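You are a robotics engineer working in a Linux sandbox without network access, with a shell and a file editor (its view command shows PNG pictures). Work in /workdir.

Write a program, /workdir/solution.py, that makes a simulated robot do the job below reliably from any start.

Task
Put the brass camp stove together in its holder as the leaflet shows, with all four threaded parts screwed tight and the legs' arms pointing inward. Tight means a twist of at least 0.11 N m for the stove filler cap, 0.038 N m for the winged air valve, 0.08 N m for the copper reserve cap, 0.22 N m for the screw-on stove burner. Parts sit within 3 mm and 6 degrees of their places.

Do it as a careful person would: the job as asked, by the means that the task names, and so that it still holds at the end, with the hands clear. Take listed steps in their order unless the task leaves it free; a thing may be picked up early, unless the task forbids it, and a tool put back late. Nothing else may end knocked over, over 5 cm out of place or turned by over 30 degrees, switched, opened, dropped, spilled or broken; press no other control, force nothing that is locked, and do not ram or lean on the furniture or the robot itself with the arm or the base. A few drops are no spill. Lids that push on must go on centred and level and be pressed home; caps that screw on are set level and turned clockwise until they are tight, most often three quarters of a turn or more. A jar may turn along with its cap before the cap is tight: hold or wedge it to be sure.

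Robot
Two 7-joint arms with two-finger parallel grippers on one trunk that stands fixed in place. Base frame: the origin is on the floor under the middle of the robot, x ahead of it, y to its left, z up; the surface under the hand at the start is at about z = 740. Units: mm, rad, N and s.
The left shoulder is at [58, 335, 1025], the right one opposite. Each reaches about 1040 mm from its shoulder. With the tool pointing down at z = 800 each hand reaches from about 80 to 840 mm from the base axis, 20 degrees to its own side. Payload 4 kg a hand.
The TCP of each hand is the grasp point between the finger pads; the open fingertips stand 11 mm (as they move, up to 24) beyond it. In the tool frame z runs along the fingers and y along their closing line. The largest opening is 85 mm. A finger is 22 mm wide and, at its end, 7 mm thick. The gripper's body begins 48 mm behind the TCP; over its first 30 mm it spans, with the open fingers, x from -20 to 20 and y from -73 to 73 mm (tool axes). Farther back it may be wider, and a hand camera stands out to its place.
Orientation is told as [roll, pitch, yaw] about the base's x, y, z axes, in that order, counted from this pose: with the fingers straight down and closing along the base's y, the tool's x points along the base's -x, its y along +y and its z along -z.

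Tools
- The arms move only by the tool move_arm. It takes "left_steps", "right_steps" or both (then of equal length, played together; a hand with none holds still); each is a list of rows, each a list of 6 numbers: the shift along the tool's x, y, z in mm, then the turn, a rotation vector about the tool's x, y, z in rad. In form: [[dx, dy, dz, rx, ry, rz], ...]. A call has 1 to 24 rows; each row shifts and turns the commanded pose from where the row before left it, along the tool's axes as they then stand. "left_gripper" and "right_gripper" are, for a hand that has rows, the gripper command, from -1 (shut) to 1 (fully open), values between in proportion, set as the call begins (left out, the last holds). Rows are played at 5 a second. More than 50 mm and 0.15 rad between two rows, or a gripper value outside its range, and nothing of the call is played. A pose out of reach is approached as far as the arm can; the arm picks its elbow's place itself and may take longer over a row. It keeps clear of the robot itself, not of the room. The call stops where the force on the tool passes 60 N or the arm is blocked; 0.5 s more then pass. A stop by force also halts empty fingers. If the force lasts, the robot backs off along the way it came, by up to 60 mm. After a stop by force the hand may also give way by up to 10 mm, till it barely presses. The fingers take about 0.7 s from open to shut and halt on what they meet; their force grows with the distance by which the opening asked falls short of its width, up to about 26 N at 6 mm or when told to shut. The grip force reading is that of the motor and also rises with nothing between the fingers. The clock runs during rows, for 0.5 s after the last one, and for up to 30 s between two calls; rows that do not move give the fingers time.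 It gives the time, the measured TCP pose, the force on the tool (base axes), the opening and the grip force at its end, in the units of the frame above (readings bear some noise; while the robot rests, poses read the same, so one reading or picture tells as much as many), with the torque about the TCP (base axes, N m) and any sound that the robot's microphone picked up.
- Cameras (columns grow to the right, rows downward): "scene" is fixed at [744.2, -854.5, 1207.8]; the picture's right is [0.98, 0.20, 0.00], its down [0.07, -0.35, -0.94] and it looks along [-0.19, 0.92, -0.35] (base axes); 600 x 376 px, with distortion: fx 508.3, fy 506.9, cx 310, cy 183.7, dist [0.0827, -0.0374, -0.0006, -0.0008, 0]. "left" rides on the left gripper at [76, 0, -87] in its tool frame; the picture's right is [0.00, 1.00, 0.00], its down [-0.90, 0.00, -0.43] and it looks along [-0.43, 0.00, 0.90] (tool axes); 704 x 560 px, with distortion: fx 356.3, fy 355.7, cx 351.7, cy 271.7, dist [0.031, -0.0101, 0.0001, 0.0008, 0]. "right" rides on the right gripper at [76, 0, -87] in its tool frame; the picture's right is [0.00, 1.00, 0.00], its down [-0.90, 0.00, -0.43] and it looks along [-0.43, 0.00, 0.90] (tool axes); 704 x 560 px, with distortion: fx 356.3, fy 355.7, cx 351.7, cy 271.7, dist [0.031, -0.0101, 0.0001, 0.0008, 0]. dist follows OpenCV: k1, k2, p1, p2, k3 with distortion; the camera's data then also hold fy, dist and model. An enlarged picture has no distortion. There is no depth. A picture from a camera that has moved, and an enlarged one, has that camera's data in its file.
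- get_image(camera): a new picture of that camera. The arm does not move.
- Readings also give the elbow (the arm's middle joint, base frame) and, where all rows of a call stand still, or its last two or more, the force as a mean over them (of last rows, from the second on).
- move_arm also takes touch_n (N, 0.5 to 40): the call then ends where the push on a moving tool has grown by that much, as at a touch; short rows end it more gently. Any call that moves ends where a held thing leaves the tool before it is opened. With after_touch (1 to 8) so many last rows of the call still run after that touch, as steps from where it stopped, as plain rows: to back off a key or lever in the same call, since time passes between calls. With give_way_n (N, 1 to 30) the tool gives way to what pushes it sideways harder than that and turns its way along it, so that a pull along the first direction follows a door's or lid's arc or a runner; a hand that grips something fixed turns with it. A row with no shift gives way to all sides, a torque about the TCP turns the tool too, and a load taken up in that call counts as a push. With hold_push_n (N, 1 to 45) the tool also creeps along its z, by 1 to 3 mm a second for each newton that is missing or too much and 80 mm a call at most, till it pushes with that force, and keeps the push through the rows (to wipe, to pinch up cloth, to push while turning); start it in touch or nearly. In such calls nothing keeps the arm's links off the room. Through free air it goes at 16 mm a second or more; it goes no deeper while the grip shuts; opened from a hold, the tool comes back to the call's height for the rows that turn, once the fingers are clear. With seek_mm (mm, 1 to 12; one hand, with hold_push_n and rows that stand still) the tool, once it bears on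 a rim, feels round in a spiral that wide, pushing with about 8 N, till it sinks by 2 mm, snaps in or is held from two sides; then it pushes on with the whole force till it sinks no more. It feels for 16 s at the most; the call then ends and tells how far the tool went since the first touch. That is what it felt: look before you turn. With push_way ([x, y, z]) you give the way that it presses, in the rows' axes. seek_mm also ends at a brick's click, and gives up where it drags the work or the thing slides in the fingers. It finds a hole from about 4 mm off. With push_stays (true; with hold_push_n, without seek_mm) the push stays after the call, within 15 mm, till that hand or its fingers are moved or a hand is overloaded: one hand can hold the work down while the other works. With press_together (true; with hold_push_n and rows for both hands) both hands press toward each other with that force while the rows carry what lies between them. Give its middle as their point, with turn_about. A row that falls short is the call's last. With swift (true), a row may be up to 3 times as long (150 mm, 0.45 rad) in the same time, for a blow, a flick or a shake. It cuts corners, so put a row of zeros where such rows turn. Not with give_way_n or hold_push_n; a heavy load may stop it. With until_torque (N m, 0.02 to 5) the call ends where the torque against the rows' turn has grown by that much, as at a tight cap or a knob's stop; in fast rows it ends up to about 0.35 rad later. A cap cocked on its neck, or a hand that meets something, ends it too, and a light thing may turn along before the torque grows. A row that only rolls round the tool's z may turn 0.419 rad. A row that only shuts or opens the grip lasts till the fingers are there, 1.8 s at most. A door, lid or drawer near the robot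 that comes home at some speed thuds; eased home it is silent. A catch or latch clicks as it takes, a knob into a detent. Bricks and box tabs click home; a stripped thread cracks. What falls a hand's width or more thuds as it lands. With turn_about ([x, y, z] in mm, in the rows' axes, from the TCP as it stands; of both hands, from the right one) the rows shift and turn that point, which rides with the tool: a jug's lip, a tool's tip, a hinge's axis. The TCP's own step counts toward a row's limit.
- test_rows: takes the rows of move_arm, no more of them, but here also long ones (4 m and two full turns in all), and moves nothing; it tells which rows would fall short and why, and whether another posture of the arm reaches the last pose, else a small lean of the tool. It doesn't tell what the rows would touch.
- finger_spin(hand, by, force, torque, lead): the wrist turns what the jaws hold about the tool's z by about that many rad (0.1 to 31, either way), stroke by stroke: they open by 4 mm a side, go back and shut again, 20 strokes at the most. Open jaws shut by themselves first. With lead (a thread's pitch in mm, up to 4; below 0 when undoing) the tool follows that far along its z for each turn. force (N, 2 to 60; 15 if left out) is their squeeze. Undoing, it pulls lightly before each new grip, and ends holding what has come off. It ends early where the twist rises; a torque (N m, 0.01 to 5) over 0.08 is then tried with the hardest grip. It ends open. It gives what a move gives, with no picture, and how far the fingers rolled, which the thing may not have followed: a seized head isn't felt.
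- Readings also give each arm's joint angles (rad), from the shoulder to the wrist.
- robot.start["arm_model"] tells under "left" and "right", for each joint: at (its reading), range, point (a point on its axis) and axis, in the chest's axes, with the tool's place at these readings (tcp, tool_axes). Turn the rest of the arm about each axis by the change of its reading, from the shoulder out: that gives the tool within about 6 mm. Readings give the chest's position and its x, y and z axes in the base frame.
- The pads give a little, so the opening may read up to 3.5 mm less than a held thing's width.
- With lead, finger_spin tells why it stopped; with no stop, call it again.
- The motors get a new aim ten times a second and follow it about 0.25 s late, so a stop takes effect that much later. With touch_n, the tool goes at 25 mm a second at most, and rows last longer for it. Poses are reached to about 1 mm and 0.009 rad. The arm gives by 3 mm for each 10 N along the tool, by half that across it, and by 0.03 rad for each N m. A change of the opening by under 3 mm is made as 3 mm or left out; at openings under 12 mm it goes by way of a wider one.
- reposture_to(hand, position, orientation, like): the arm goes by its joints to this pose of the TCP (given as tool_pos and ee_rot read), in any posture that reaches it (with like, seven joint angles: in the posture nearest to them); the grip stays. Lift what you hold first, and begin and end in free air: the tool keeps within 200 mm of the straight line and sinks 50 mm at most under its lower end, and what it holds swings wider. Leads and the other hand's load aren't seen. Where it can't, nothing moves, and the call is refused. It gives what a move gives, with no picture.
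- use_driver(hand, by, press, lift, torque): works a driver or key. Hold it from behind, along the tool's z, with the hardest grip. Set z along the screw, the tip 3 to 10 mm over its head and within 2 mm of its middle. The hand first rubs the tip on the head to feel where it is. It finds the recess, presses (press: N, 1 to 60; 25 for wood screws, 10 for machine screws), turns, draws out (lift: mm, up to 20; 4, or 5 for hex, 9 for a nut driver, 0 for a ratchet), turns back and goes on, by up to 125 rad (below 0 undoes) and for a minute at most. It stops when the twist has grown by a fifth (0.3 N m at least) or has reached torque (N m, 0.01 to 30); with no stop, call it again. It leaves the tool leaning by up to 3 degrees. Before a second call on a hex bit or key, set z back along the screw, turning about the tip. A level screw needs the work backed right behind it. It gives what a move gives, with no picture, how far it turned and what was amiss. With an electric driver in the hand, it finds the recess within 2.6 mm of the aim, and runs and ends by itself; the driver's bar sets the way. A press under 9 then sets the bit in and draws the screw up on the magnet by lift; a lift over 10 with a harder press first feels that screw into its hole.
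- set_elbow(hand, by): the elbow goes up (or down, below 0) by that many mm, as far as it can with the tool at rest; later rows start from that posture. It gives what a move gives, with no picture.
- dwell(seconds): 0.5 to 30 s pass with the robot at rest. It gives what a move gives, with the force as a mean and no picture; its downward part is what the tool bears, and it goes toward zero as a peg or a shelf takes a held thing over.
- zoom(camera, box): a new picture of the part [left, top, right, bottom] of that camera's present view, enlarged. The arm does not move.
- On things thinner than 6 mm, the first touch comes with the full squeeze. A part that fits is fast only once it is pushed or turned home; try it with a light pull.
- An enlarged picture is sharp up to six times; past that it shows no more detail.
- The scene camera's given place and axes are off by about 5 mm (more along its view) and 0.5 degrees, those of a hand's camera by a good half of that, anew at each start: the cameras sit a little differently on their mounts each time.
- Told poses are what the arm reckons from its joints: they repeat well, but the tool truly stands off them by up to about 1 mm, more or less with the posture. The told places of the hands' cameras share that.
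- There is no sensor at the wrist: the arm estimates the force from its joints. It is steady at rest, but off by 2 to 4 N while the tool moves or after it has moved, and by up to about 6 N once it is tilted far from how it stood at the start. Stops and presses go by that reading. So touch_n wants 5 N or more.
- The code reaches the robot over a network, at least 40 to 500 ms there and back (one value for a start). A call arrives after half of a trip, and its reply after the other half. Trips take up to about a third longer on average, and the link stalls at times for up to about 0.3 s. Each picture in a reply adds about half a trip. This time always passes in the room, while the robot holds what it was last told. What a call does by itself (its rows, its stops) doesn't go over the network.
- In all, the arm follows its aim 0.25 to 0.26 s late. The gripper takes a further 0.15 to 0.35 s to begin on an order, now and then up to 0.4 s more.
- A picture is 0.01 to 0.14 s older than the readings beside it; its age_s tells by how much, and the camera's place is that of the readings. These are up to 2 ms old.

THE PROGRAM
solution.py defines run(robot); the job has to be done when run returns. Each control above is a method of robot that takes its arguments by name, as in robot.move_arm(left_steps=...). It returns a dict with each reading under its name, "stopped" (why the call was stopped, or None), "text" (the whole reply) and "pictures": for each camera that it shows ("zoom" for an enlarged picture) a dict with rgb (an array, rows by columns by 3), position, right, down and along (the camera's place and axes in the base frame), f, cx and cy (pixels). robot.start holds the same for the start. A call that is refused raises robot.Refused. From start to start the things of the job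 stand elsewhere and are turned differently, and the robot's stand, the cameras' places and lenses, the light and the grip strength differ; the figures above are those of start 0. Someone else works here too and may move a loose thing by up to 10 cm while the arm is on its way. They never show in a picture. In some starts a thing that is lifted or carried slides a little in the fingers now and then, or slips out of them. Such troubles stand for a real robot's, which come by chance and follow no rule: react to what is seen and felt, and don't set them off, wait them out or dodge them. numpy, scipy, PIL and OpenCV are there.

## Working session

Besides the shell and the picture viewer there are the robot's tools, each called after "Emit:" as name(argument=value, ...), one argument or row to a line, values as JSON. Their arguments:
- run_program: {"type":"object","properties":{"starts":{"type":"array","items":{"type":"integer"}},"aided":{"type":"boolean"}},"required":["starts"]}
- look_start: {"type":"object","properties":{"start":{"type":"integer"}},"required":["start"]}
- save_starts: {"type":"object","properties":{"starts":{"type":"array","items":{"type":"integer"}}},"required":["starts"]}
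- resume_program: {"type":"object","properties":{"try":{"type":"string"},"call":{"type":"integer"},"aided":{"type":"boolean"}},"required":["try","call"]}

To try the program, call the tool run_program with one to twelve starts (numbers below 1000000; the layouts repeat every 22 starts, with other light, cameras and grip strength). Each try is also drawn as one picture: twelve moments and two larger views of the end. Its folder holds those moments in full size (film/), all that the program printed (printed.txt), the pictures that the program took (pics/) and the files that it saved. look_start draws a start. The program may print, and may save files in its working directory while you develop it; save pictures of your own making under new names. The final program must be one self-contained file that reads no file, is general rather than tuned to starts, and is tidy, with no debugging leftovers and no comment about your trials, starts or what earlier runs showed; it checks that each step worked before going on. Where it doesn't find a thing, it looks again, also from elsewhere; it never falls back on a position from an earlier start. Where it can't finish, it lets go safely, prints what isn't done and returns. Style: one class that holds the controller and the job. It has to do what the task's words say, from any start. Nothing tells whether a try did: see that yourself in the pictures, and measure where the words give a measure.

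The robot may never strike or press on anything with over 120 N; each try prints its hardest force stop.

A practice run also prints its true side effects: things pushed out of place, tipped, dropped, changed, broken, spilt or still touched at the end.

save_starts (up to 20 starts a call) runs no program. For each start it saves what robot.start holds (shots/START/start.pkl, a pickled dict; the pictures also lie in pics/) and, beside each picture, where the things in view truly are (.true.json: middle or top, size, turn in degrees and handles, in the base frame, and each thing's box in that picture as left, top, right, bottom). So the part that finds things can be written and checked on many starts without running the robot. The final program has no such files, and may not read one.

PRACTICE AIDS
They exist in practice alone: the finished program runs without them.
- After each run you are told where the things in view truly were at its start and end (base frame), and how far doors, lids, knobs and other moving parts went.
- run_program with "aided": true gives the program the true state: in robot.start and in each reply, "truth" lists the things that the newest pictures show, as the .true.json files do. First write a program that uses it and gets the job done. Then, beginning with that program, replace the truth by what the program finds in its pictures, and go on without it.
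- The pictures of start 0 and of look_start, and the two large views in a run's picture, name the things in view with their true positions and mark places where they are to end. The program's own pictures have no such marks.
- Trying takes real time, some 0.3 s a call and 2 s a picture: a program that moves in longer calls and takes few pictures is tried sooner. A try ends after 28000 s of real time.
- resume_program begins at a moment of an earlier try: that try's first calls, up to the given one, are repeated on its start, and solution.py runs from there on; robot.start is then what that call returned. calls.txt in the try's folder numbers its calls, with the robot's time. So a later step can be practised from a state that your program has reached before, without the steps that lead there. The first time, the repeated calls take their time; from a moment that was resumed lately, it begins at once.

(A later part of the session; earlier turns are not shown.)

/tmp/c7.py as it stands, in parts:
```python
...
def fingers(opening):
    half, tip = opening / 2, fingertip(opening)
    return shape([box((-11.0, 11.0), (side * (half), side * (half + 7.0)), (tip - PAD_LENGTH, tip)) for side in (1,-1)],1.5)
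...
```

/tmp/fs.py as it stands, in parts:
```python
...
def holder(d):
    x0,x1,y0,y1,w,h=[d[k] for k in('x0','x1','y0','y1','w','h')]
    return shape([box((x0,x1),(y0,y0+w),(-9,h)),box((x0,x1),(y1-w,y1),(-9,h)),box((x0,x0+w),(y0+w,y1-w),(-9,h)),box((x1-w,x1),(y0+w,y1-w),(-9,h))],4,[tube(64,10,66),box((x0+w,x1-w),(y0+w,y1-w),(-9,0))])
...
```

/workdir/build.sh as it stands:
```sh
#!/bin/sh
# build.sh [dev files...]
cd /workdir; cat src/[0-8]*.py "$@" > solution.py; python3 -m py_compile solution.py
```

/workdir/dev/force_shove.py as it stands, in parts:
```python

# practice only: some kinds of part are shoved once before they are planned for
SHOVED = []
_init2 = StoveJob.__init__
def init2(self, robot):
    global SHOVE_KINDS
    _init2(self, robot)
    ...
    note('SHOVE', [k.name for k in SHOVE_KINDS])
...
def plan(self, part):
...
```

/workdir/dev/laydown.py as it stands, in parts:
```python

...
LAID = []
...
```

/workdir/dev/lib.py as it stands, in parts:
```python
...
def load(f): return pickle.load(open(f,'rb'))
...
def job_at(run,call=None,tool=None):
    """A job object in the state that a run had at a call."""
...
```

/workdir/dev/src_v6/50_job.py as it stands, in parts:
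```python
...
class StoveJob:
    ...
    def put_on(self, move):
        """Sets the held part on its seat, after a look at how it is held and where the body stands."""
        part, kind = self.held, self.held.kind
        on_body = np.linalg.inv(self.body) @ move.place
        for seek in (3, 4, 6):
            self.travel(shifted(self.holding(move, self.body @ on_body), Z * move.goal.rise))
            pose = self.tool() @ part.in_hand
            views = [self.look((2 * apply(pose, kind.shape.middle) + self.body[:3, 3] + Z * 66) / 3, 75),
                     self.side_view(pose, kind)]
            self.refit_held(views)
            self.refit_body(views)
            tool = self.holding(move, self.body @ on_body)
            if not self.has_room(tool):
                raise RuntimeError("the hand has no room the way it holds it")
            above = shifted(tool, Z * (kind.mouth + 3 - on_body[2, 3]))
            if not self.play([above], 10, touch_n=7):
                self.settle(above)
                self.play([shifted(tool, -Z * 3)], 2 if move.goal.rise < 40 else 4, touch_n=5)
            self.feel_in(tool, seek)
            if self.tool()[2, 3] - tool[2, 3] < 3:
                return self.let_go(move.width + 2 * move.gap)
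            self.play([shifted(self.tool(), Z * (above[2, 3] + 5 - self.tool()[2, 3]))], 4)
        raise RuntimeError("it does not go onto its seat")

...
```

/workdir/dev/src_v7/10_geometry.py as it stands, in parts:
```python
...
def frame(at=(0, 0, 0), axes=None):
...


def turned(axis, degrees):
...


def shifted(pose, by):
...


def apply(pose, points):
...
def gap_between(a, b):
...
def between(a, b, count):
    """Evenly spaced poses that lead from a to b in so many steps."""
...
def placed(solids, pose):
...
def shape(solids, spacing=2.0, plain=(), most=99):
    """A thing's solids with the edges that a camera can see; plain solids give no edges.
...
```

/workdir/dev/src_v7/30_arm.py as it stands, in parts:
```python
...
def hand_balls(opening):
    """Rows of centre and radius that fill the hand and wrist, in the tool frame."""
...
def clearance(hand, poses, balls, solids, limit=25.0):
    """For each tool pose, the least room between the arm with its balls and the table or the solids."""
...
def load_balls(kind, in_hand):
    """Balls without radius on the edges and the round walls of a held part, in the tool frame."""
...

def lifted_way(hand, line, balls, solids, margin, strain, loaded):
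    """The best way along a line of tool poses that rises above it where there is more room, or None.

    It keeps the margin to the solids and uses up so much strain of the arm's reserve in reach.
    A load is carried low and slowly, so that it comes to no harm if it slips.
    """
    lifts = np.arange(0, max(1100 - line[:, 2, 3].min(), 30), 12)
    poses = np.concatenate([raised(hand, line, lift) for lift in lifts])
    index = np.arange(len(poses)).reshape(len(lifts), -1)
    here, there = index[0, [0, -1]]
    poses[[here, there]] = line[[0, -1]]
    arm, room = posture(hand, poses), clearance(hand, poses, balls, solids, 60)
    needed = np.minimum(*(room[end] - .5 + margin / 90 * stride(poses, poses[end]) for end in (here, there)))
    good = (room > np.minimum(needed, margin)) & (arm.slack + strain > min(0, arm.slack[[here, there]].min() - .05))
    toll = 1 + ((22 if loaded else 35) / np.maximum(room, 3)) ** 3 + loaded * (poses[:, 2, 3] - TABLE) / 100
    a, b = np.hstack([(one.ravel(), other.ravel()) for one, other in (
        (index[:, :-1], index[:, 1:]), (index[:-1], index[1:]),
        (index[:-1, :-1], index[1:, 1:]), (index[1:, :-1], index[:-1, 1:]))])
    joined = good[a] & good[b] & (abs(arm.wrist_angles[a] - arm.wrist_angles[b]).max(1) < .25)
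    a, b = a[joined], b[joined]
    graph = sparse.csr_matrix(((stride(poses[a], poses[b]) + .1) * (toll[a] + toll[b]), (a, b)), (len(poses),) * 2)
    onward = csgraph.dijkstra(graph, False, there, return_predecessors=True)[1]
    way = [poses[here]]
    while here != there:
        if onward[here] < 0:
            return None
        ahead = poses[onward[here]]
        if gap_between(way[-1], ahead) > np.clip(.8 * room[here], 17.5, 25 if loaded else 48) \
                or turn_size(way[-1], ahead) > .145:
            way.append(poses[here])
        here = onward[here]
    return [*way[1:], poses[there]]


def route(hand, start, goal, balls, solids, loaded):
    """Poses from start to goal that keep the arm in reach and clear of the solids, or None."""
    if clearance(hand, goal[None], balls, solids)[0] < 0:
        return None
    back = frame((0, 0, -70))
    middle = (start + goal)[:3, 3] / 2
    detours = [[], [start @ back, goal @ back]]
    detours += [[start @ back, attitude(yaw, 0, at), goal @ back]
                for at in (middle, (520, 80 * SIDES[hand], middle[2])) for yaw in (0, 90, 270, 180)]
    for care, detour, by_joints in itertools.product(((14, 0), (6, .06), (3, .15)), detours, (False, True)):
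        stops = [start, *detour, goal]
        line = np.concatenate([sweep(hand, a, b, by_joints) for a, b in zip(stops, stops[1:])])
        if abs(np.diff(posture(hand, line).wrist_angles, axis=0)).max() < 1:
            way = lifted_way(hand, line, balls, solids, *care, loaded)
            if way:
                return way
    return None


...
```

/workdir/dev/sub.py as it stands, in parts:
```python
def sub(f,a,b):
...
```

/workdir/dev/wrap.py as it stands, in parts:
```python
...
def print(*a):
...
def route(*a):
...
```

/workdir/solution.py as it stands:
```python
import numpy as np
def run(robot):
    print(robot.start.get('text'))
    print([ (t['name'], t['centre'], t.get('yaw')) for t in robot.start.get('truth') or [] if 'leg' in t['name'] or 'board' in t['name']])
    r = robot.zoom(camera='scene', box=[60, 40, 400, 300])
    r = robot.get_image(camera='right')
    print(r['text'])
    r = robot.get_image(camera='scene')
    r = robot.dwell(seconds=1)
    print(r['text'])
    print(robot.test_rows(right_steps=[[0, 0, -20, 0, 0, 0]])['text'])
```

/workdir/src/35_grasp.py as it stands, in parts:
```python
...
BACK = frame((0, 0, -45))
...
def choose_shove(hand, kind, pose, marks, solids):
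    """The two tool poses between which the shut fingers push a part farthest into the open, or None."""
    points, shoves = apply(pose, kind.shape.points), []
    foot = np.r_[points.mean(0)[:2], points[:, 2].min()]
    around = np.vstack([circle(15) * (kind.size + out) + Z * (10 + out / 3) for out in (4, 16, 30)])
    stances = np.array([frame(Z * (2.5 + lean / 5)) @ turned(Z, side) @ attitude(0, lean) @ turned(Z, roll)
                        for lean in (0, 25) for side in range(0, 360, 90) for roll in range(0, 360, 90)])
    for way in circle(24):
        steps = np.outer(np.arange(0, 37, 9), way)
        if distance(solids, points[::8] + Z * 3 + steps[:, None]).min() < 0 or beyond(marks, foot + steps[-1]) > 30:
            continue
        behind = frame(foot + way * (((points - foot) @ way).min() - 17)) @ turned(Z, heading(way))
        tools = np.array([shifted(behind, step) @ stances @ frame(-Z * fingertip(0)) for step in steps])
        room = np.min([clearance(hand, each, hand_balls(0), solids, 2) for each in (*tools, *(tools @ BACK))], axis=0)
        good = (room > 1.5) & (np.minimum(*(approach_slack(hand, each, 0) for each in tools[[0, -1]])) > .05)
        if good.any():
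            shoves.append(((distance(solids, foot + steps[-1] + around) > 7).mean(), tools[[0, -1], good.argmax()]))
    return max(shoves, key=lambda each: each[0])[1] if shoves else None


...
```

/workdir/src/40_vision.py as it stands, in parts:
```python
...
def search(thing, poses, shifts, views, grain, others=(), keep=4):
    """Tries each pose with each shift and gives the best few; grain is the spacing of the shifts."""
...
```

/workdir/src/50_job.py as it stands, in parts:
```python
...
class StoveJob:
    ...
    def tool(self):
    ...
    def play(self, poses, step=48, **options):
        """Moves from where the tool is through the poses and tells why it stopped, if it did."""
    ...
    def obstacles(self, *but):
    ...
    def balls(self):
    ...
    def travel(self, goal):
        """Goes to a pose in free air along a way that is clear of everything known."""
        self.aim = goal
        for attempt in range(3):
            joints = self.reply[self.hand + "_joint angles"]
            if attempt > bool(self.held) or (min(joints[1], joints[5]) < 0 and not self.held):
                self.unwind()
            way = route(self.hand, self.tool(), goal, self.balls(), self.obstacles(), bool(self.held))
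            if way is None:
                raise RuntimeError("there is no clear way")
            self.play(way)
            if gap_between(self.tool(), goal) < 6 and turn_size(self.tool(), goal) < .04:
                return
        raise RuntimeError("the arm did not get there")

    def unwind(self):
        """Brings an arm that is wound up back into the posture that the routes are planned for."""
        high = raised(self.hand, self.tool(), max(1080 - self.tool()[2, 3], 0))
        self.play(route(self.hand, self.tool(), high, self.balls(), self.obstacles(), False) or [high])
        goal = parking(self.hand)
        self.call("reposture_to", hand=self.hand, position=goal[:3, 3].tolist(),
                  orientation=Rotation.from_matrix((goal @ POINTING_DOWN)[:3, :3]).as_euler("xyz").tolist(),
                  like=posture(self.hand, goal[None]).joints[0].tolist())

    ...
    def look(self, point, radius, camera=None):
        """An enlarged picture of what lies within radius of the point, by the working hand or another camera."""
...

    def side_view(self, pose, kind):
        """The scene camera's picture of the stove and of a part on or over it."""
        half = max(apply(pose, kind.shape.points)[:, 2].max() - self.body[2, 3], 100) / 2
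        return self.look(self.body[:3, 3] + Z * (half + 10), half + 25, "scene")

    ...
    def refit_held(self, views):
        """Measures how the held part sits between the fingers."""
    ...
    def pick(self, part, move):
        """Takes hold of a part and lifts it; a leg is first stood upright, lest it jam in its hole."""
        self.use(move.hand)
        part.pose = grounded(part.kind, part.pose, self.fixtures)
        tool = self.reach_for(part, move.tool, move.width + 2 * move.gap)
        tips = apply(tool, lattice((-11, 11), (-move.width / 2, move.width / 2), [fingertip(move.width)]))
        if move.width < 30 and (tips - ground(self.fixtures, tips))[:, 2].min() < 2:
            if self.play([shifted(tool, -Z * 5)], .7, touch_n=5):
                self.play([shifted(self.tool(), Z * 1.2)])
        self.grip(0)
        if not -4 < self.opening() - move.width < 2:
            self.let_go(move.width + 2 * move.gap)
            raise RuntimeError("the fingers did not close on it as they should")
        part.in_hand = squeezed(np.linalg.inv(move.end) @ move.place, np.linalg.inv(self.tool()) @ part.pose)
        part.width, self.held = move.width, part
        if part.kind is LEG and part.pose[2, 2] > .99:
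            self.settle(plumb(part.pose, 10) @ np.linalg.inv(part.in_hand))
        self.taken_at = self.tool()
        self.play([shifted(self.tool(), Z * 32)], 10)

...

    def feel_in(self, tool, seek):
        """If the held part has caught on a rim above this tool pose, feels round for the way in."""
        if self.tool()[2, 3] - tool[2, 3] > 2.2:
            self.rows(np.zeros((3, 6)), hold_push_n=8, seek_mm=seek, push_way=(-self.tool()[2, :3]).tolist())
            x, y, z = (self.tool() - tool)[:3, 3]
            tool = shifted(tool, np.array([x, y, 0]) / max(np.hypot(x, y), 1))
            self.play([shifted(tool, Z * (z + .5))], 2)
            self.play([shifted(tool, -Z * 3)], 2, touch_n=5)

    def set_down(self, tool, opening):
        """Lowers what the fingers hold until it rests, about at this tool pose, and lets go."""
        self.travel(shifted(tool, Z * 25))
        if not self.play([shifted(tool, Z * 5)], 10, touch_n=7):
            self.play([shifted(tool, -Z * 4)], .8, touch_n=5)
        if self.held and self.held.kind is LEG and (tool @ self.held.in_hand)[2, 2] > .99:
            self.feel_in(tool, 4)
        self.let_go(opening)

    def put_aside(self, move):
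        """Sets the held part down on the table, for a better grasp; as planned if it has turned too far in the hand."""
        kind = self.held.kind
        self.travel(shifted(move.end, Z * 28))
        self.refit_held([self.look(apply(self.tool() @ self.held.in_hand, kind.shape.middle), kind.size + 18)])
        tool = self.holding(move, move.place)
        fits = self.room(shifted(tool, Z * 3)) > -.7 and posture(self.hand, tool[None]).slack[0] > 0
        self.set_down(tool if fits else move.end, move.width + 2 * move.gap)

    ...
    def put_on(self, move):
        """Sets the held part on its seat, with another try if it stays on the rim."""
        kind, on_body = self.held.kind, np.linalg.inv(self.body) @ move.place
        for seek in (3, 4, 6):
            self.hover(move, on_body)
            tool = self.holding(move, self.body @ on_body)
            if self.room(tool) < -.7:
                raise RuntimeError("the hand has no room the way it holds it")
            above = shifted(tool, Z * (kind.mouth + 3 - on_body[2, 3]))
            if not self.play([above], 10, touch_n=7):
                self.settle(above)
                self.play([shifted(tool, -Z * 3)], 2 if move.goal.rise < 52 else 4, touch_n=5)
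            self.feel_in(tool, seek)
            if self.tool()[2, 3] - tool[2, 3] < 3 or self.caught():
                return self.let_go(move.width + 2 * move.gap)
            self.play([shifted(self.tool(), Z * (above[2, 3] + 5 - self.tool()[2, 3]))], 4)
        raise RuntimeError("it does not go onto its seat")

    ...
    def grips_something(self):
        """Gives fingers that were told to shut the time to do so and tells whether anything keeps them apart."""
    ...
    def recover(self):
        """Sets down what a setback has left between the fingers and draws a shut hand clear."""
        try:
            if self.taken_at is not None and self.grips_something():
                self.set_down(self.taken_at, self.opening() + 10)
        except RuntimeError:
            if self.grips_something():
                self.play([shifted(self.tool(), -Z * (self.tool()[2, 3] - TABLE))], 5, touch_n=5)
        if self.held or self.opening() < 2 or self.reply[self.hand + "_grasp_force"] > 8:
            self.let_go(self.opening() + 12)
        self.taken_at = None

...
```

View /tmp/a.png

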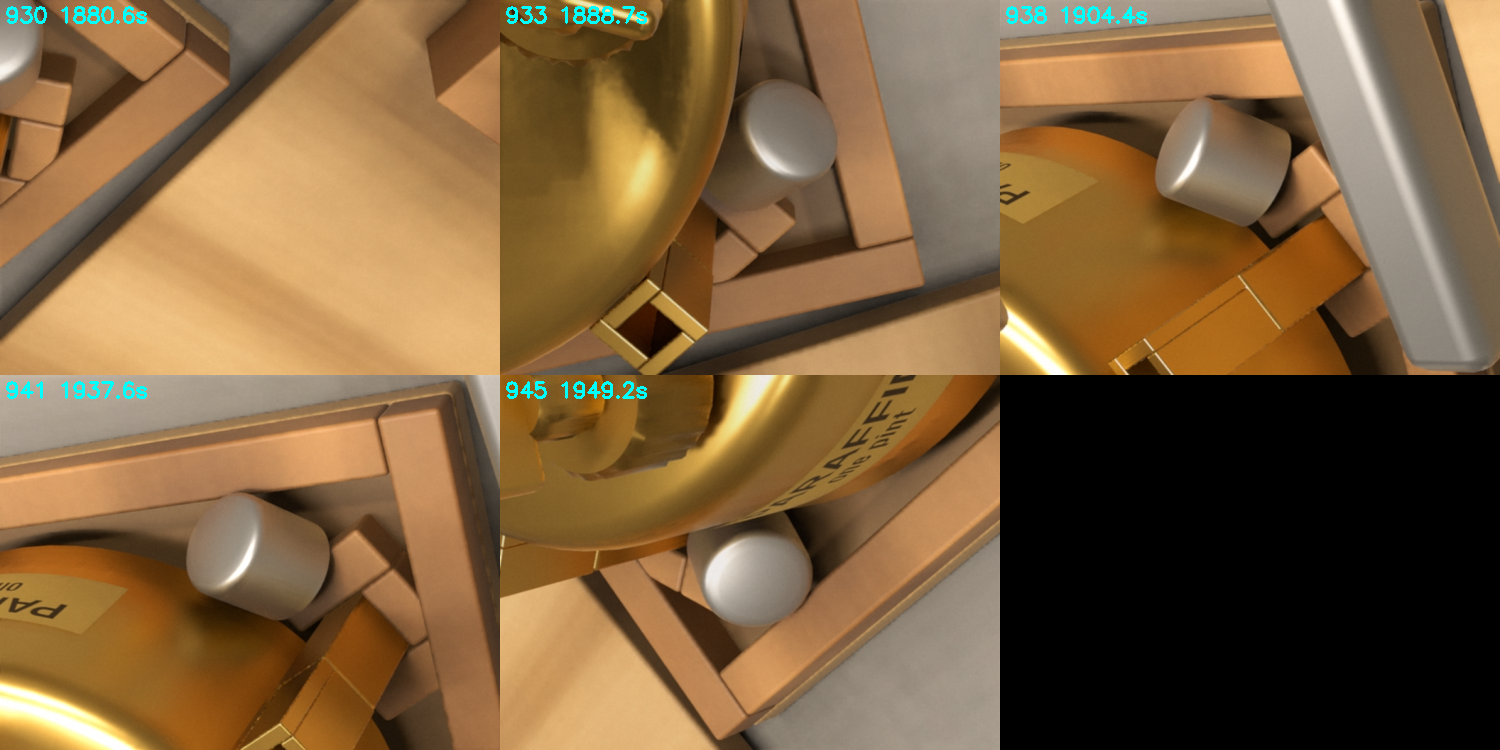

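```bash
cd /workdir; python3 - <<'EOF'
import re,glob
for f in sorted(glob.glob('/workdir/runs/0[2-4]*/log.txt')):
    part=None; first=False
    for l in open(f):
        m=re.search(r'== (.*) real',l)
        if m: part=m.group(1)
        if 'picked' in l: first=True
        m=re.search(r' held \[([^\]]*)\] \[([^\]]*)\] (\S+)',l)
        if m:
            v=[float(x) for x in m.group(1).split()]
            if first and (v[0]**2+v[2]**2)**.5>3.5: print(f.split('/')[3],l.split()[0],part,v,m.group(2),m.group(3))
            first=False
EOF
awk '$1>=995 && $1<=1062' runs/046_start0/log.txt | cut -c1-200
```

```text
024_start7 327 air valve [-6.4, -0.4, 9.0] -0.  -6.6  0.2 0.72
025_start11 890 leg [-8.2, -0.0, 0.7]  0.1 -4.9  0.  0.68
025_start11 958 leg [-3.5, 0.2, 3.6] -0.2 -2.2  0.6 0.62
025_start15 752 leg [3.1, 0.1, 3.4] -0.   2.4 -0.9 0.65
025_start19 940 leg [-22.0, -0.5, 14.0]   0.2 -15.6   0.  0.75
025_start25 997 leg [-1.9, 0.0, 3.2] -0.2 -1.1  0.  0.72
025_start28 815 leg [3.7, 0.1, 3.5] -0.1  2.2 -1.2 0.64
031_start49 565 burner [-0.9, 0.3, 3.6] -0.4 -0.6  0.4 0.64
031_start49 782 leg [-4.3, -0.2, 5.0]  0.  -2.5 -0.5 0.68
031_start52 551 burner [2.3, 0.0, 3.9] 0.  5.3 0.1 0.70
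034_start19 861 leg [0.7, -0.1, -3.5] -0.   2.2  0.  0.68
034_start19 896 leg [-2.2, -0.1, 6.0] -0.   0.4  0.2 0.71
034_start19 967 leg [0.3, -0.2, -3.7]  0.   0.4 -0.  0.69
036_start12 1079 outer flame cap [1.3, 0.1, 9.0] -0.3  4.   0.1 0.62
037_start11 447 air valve [-7.0, -0.1, -1.4]   0.1 -20.4  -0.6 0.64
037_start13 575 burner [-1.1, -0.0, 4.6] -0.   0.   1.1 0.70
038_start19 350 air valve [-9.7, 0.5, 10.8] -0.1 -9.1  1.  0.72
038_start2 681 outer flame cap [-1.1, -0.1, 4.0]  0.2  0.3 -0.  0.62
038_start2 754 leg [6.9, -0.0, 0.3]  0.1  3.7 -0.3 0.68
038_start2 916 pot ring [0.4, 0.5, 4.3] 4.5 0.  1.5 0.61
040_start116 775 leg [12.7, -0.1, 11.9]  0.2 11.8  0.8 0.65
040_start116 845 leg [-5.5, -0.0, 8.8]  0.3 -2.4 -0.3 0.70
041_start11 979 leg [-5.1, -0.1, 3.6]  0.1 -2.7 -1.  0.69
041_start11 1016 leg [-6.9, -0.2, 6.1] -0.2 -4.6  1.4 0.66
041_start15 782 leg [12.0, -0.3, 12.1]  0.  11.9 -0.7 0.64
041_start19 354 air valve [-10.5, 0.4, 11.5] -0.1 -8.3  0.6 0.71
041_start20 363 air valve [-7.3, -0.1, 8.1]   0.  -11.7   0.4 0.78
041_start20 779 leg [-4.9, -0.0, 0.1] -0.1 -2.7  0.9 0.66
045_start113 841 leg [-10.6, -1.0, 26.8]  0.5 -2.6  2.3 0.47
045_start12 862 leg [6.7, -0.0, 3.3] 0.3 4.1 1.5 0.63
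045_start120 823 leg [-4.1, 0.1, 4.4] -0.1 -2.3 -0.1 0.60
045_start15 570 burner [1.6, 0.1, 4.0]  0.   6.8 -0.2 0.76
045_start199 138 filler cap [-1.2, -0.1, 3.4] -0.  -0.3 -0.  0.74
045_start25 886 windshield [-1.4, 0.5, 18.9] -0.4 -0.2  0.  0.68
045_start25 999 leg [6.0, -0.1, 4.2] 0.  3.6 0.2 0.63
046_start0 1008 leg [6.9, -0.0, -0.9] -0.1  2.7 -0.1 0.64
046_start11 393 air valve [-1.7, -0.2, 3.5]  0.4  0.1 -0.4 0.72
046_start12 446 air valve [-4.2, 0.0, 5.3]  -0.  -19.3   0.1 0.75
046_start12 1083 leg [-3.4, 0.2, 3.1] -0.3 -1.3  0.1 0.54
046_start12 1134 pot ring [-3.0, -0.0, 4.6] -4.   2.  -3.4 0.58
046_start21 697 inner flame cap [-1.2, 0.0, 4.5] -0.1  2.3 -0.  0.61
 999  1853  reach: part moved [-0.   0.1 -0. ] err [ 0.3  0.5 -0.1]
1004  1859  picked 6.5
1008  1864  held [ 6.9 -0.  -0.9] [-0.1  2.7 -0.1] 0.64 291
1008  1864  body [-0.1 -0.2  0. ] -0.0 0.67 590
1012  1871  held [-1.4 -0.1 -0.1] [ 0.1 -0.6  0.3] 0.60 275
1012  1871  body [ 0.  -0.2  0. ] 0.0 0.66 628
1017  1881    touch=5 [618.4 -46.1 931.6] F [ 0.7 -0.4 -2.5] Mz 0.04 gap 6.5 r5 the force on the tool ch
1018  1898    hold_=8 seek_=3 [619.2 -44.1 931. ] F [-2.7 -0.9  6. ] Mz -0.02 gap 6.5   since the first touch: [0.5, 2.0, -0.5]
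1020  1901    touch=5 [619.3 -44.5 931.1] F [ 1.4 -0.7 -0.3] Mz -0.08 gap 6.5 r4 the force on the tool ch
1023  1902  held [ 1.8  0.6 -0.4] [-0.4  1.3  0.1] 0.60 296
1023  1902  body [0. 0. 0.] 0.0 0.66 575
1028  1909  held [-1.5 -0.3  0.4] [ 0.1 -0.6 -0.1] 0.61 290
1028  1909  body [-0.  0.  0.] 0.0 0.67 645
1033  1919    touch=5 [618.3 -47.2 930.9] F [ 0.4 -1.3 -2.2] Mz -0.03 gap 6.5 r5 the force on the tool ch
1034  1936    hold_=8 seek_=4 [617.5 -47.  930.3] F [ 3.8 -3.6  5. ] Mz -0.11 gap 6.5  since the first touch: [-0.8, 0.4, -0.7]
1036  1939    touch=5 [617.3 -46.7 930.8] F [ 2.7 -2.4 -2.7] Mz -0.03 gap 6.5 r4 the force on the tool ch
1039  1940  held [-3.9 -0.6  0.9] [ 0.5 -5.   0.7] 0.60 296
1039  1940  body [-0.  0.  0.] -0.0 0.66 579
1044  1948  held [ 0.5  0.1 -0.4] [0.  1.2 0.1] 0.60 298
1044  1948  body [ 0.  -0.1  0. ] -0.0 0.65 595
1049  1959    touch=5 [617.6 -42.5 919.3] F [-1.  -0.7 -1.6] Mz -0.03 gap 6.5 r11 the force on the tool ch
1050  1963    hold_=8 seek_=6 [616.9 -44.1 910.7] F [ 2.  -1.7 -4.6] Mz -0.16 gap 6.5 r3 it sank and bears again, ince the first touch: [-0.5, -1.7, -8.2]
1052  1966    touch=5 [617.4 -43.7 911.2] F [-0.3 -0.9 -4. ] Mz -0.22 gap 6.5 r4 the force on the tool ch
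1055  1967  held [-5.3 -0.4  1.2] [ 0.2 -3.4  0.1] 0.60 246
1055  1967  body [ 0. -0.  0.] 0.0 0.64 561
1055  1967  let go at [ 58.  -33.7  37.2]
1057  1975 == leg real 3144
```

```bash
cd /workdir; cp -r src dev/src_v8; cat > /tmp/e1.py <<'EOF'
exec(open('/workdir/dev/sub.py').read())
A,G,J='src/30_arm.py','src/35_grasp.py','src/50_job.py'
sub(A,'def lifted_way(hand, line, balls, solids, margin, strain, loaded):','def lifted_way(hand, line, balls, solids, margin, strain, load):')
sub(A,'''    A load is carried low and slowly, so that it comes to no harm if it slips.
''','''    A load, given by its size, is carried low and slowly, so that it comes to no harm if it slips,
    and a large one with a wide berth, as it may slide and swing far in the fingers.
''')
sub(A,'''    toll = 1 + ((22 if loaded else 35) / np.maximum(room, 3)) ** 3 + loaded * (poses[:, 2, 3] - TABLE) / 100
''','''    berth = max(22, .85 * load) if load else 35
    toll = 1 + (berth / np.maximum(room, 3)) ** 3 + bool(load) * (poses[:, 2, 3] - TABLE) / 100
''')
sub(A,'17.5, 25 if loaded else 48)','17.5, 25 if load else 48)')
sub(A,'def route(hand, start, goal, balls, solids, loaded):','def route(hand, start, goal, balls, solids, load):')
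sub(A,'way = lifted_way(hand, line, balls, solids, *care, loaded)','way = lifted_way(hand, line, balls, solids, *care, load)')
sub(J,'''        self.aim = goal
        for attempt in range(3):''','''        self.aim, load = goal, self.held.kind.size if self.held else 0
        for attempt in range(3):''')
sub(J,'self.balls(), self.obstacles(), bool(self.held))','self.balls(), self.obstacles(), load)')
sub(J,'self.balls(), self.obstacles(), False) or [high])','self.balls(), self.obstacles(), 0) or [high])')
sub(J,'''    def feel_in(self, tool, seek):
        """If the held part has caught on a rim above this tool pose, feels round for the way in."""
        if self.tool()[2, 3] - tool[2, 3] > 2.2:''','''    def feel_in(self, tool, seek, depth):
        """If the held part has caught on the rim of what it should enter by this depth, feels round for the way in."""
        if self.tool()[2, 3] - tool[2, 3] > min(depth / 5, 2.2):''')
sub(J,'            self.feel_in(tool, 4)\n','            self.feel_in(tool, 4, 20)\n')
sub(J,'''            above = shifted(tool, Z * (kind.mouth + 3 - on_body[2, 3]))
''','''            above = shifted(tool, Z * (depth + 3))
''')
sub(J,'''        kind, on_body = self.held.kind, np.linalg.inv(self.body) @ move.place
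''','''        on_body = np.linalg.inv(self.body) @ move.place
        depth = self.held.kind.mouth - on_body[2, 3]
''')
sub(J,'            self.feel_in(tool, seek)\n','            self.feel_in(tool, seek, depth)\n')
sub(J,'''        kind = self.held.kind
        self.travel(shifted(move.end, Z * 28))
        self.refit_held([self.look(apply(self.tool() @ self.held.in_hand, kind.shape.middle), kind.size + 18)])
''','''        self.travel(shifted(move.end, Z * 28))
        self.refit_held([self.look_at_held()])
''')
sub(J,'''    def side_view(self, pose, kind):''','''    def look_at_held(self):
        kind = self.held.kind
        return self.look(apply(self.tool() @ self.held.in_hand, kind.shape.middle), kind.size + 18)

    def side_view(self, pose, kind):''')
sub(J,'''        self.taken_at = self.tool()
        self.play(''','''        self.taken_at, part.pose = self.tool(), self.tool() @ part.in_hand
        self.play(''')
sub(J,'''            if self.taken_at is not None and self.grips_something():
''','''            if self.taken_at is not None and self.grips_something():
                if self.held:
                    self.refit_held([self.look_at_held()])
                    self.taken_at = self.held.pose @ np.linalg.inv(self.held.in_hand)
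''')
sub(G,'''        room = np.min([clearance(hand, each, hand_balls(0), solids, 2) for each in (*tools, *(tools @ BACK))], axis=0)
''','''        stages = [(each, solids) for each in (*tools, *(tools @ BACK))] + [(tools[0], own), (tools[0] @ BACK, own)]
        room = np.min([clearance(hand, each, hand_balls(0), others, 2) for each, others in stages], axis=0)
''')
sub(G,'''    points, shoves = apply(pose, kind.shape.points), []
''','''    points, own, shoves = apply(pose, kind.shape.points), placed(kind.shape.solids, pose), []
''')
EOF
cat dev/sub.py; python3 /tmp/e1.py; ./build.sh; awk 'length>120' solution.py; grep -n "route(" src/*.py dev/wrap.py dev/laydown.py
```

```text
def sub(f,a,b):
    f='/workdir/'+f; s=open(f).read(); assert s.count(a)==1,(f,a,s.count(a)); open(f,'w').write(s.replace(a,b))
src/30_arm.py:186:def route(hand, start, goal, balls, solids, load):
src/50_job.py:98:            way = route(self.hand, self.tool(), goal, self.balls(), self.obstacles(), load)
src/50_job.py:109:        self.play(route(self.hand, self.tool(), high, self.balls(), self.obstacles(), 0) or [high])
dev/wrap.py:90:def route(*a):
dev/wrap.py:91:    w = _route(*a)
dev/laydown.py:10:        way = route(self.hand, self.tool(), goal, self.balls(), self.obstacles(), True)
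```

```bash
cd /workdir; sed -i 's/self.obstacles(), True)/self.obstacles(), part.kind.size)/' dev/laydown.py; export OMP_NUM_THREADS=1 OPENBLAS_NUM_THREADS=1; cat > /tmp/r5.py <<'EOF'
exec(open('/workdir/dev/lib.py').read())
import re
print([(k.name,round(k.size)) for k in ORDER])
runs=sys.argv[1:]
for run in runs:
    SS=load(f'/workdir/runs/{run}/states.pkl'); log=open(f'/workdir/runs/{run}/log.txt').read()
    calls=sorted(SS)
    for idx in (7,8,9,10,11):
        cs=[c for c in calls if SS[c]['parts'][idx-1]['done'] and not SS[c]['parts'][idx]['done']]
        if not cs: continue
        job=job_at(run,cs[0]); part=job.parts[idx]
        for p,d in zip(job.parts,SS[cs[0]]['parts']): p.seat=d['seat']
        move=job.plan(part)
        if move is None or not move.goal.final: continue
        job.hand=move.hand; job._open=move.width; part.in_hand=np.linalg.inv(move.end)@move.place; job.held=part
        start=shifted(move.tool,Z*32); goal=shifted(move.end,Z*move.goal.rise); solids=job.obstacles()
        out=[]
        for ld in (20,part.kind.size):
            t=time.time(); way=route(move.hand,start,goal,job.balls(),solids,ld)
            P=np.concatenate([between(a,b,4) for a,b in zip([start,*way],way)])
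            far=(gap_between(P,start)>35)&(gap_between(P,goal)>35)
            res=[]
            for slide,piv in ((0,0),(25,0),(12,12),(12,-12)):
                B=load_balls(part.kind,frame((0,0,slide))@turned(Y,piv)@part.in_hand)
                res.append(round(clearance(move.hand,P[far],B,solids,60).min()))
            out.append((res,len(way),round(P[:,2,3].max()),round(time.time()-t,1)))
        print(run,part.kind.name,move.hand[0],*out,flush=True)
EOF
python3 /tmp/r5.py 046_start2 046_start0 046_start6 046_start15 > /tmp/o1 2>&1 & python3 /tmp/r5.py 046_start17 046_start20 045_start117 045_start26 > /tmp/o2 2>&1; wait; cat /tmp/o1 /tmp/o2
```

```text
[('filler cap', 17), ('reserve cap', 14), ('air valve', 16), ('spirit cup', 25), ('burner', 29), ('inner flame cap', 14), ('outer flame cap', 19), ('windshield', 45), ('leg', 69), ('leg', 69), ('leg', 69), ('pot ring', 64)]
046_start2 windshield r ([30, 11, 20, 24], 17, 997, 0.4) ([38, 26, 27, 36], 18, 1017, 0.3)
046_start2 leg l ([20, 1, 0, 12], 36, 1027, 0.4) ([31, 23, 7, 37], 40, 1064, 0.4)
046_start2 leg r ([18, 5, 14, 6], 17, 1022, 0.1) ([42, 23, 26, 31], 19, 1058, 0.1)
046_start0 windshield r ([19, -1, 9, 9], 20, 982, 0.3) ([22, 16, 22, 23], 19, 1000, 0.3)
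046_start0 leg l ([19, -1, 3, 5], 31, 1042, 0.3) ([33, 23, 33, 7], 34, 1067, 0.4)
046_start0 leg l ([20, 6, 10, 4], 18, 1035, 0.1) ([42, 23, 27, 24], 20, 1074, 0.1)
046_start0 leg l ([22, 2, 23, -1], 17, 1001, 0.2) ([30, 22, 37, 4], 19, 1040, 0.2)
046_start0 pot ring l ([29, 11, 21, 18], 15, 983, 0.2) ([50, 25, 29, 32], 16, 1011, 0.3)
046_start6 windshield l ([27, 10, 20, 23], 24, 1000, 0.4) ([27, 24, 29, 30], 24, 1018, 0.4)
046_start6 leg l ([11, -1, -1, 7], 42, 1039, 5.1) ([11, 6, -1, 9], 46, 1068, 5.0)
046_start6 leg l ([22, 5, 14, 10], 17, 1034, 0.1) ([40, 23, 26, 25], 19, 1058, 0.1)
046_start6 leg l ([22, 10, 26, -2], 18, 1000, 0.2) ([35, 22, 37, 9], 19, 1041, 0.2)
046_start6 pot ring l ([20, 2, 16, 9], 16, 983, 0.2) ([47, 25, 29, 32], 16, 1011, 0.2)
046_start15 windshield l ([22, 2, 15, 10], 22, 996, 0.2) ([30, 11, 23, 17], 23, 1008, 0.2)
046_start15 leg l ([18, -1, 3, 5], 31, 1040, 0.3) ([36, 23, 33, 9], 34, 1069, 0.3)
046_start15 leg l ([19, 5, 11, 9], 18, 1035, 0.1) ([42, 23, 24, 22], 20, 1062, 0.1)
046_start15 leg l ([21, 9, 27, -1], 18, 1002, 0.1) ([27, 21, 37, 4], 19, 1026, 0.1)
046_start15 pot ring l ([23, 6, 17, 12], 16, 987, 0.2) ([49, 24, 29, 31], 16, 1004, 0.2)
[('filler cap', 17), ('reserve cap', 14), ('air valve', 16), ('spirit cup', 25), ('burner', 29), ('inner flame cap', 14), ('outer flame cap', 19), ('windshield', 45), ('leg', 69), ('leg', 69), ('leg', 69), ('pot ring', 64)]
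046_start17 windshield r ([24, 4, 14, 18], 15, 993, 0.2) ([34, 14, 24, 25], 14, 998, 0.2)
046_start17 leg l ([19, -1, 2, 8], 33, 1029, 0.3) ([35, 23, 30, 9], 36, 1069, 0.3)
046_start17 leg l ([18, 2, 13, 4], 18, 1026, 0.1) ([41, 23, 26, 28], 18, 1059, 0.1)
046_start17 leg l ([20, 3, 3, 25], 19, 1002, 0.1) ([36, 22, 9, 37], 19, 1041, 0.1)
046_start17 pot ring l ([26, 9, 16, 17], 14, 983, 0.2) ([44, 22, 22, 24], 16, 1008, 0.2)
046_start20 windshield l ([27, 27, 24, 26], 18, 1037, 0.5) ([27, 27, 24, 26], 18, 1037, 0.5)
046_start20 leg l ([19, -1, -1, 12], 31, 1038, 0.3) ([33, 23, 6, 39], 34, 1067, 0.3)
046_start20 leg l ([17, 2, 13, 10], 18, 1024, 0.1) ([41, 23, 27, 26], 19, 1058, 0.1)
046_start20 leg l ([21, 4, 3, 25], 19, 1003, 0.1) ([35, 22, 8, 37], 20, 1041, 0.1)
046_start20 pot ring l ([25, 8, 17, 16], 14, 984, 0.2) ([44, 23, 23, 25], 15, 1004, 0.2)
045_start117 windshield l ([27, 5, 16, 19], 17, 993, 0.2) ([30, 15, 26, 26], 17, 999, 0.3)
045_start117 leg l ([16, 10, -1, 1], 35, 1009, 0.4) ([36, 23, 20, 31], 35, 1037, 0.5)
045_start117 leg l ([17, 2, 12, 4], 18, 1029, 0.1) ([38, 23, 24, 25], 19, 1062, 0.1)
045_start117 leg l ([24, 6, 14, 12], 17, 971, 0.2) ([35, 23, 29, 35], 19, 1010, 0.2)
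045_start117 pot ring l ([29, 10, 16, 17], 19, 987, 0.3) ([55, 30, 31, 33], 21, 1007, 0.3)
045_start26 windshield l ([24, 3, 15, 14], 14, 981, 0.2) ([41, 16, 25, 28], 14, 991, 0.2)
045_start26 leg l ([19, 12, 5, 9], 37, 1026, 0.3) ([31, 15, 23, 13], 38, 1055, 0.3)
045_start26 leg l ([17, 0, 12, 5], 18, 1026, 0.1) ([41, 23, 27, 27], 18, 1059, 0.1)
045_start26 leg r ([23, 4, -1, 25], 19, 999, 0.2) ([42, 22, 18, 37], 22, 1038, 0.2)
045_start26 pot ring r ([24, 7, 13, 19], 16, 983, 0.2) ([49, 25, 32, 30], 16, 1010, 0.2)
```

```bash
cd /workdir
sed -e 's/SHOVE_KINDS = .*/SHOVE_KINDS = [WINDSHIELD] if rng.random() < .4 else []/' dev/force_shove.py > dev/force_shove2.py; ./build.sh dev/wrap.py dev/force_shove2.py
```

```text
(no output)
```

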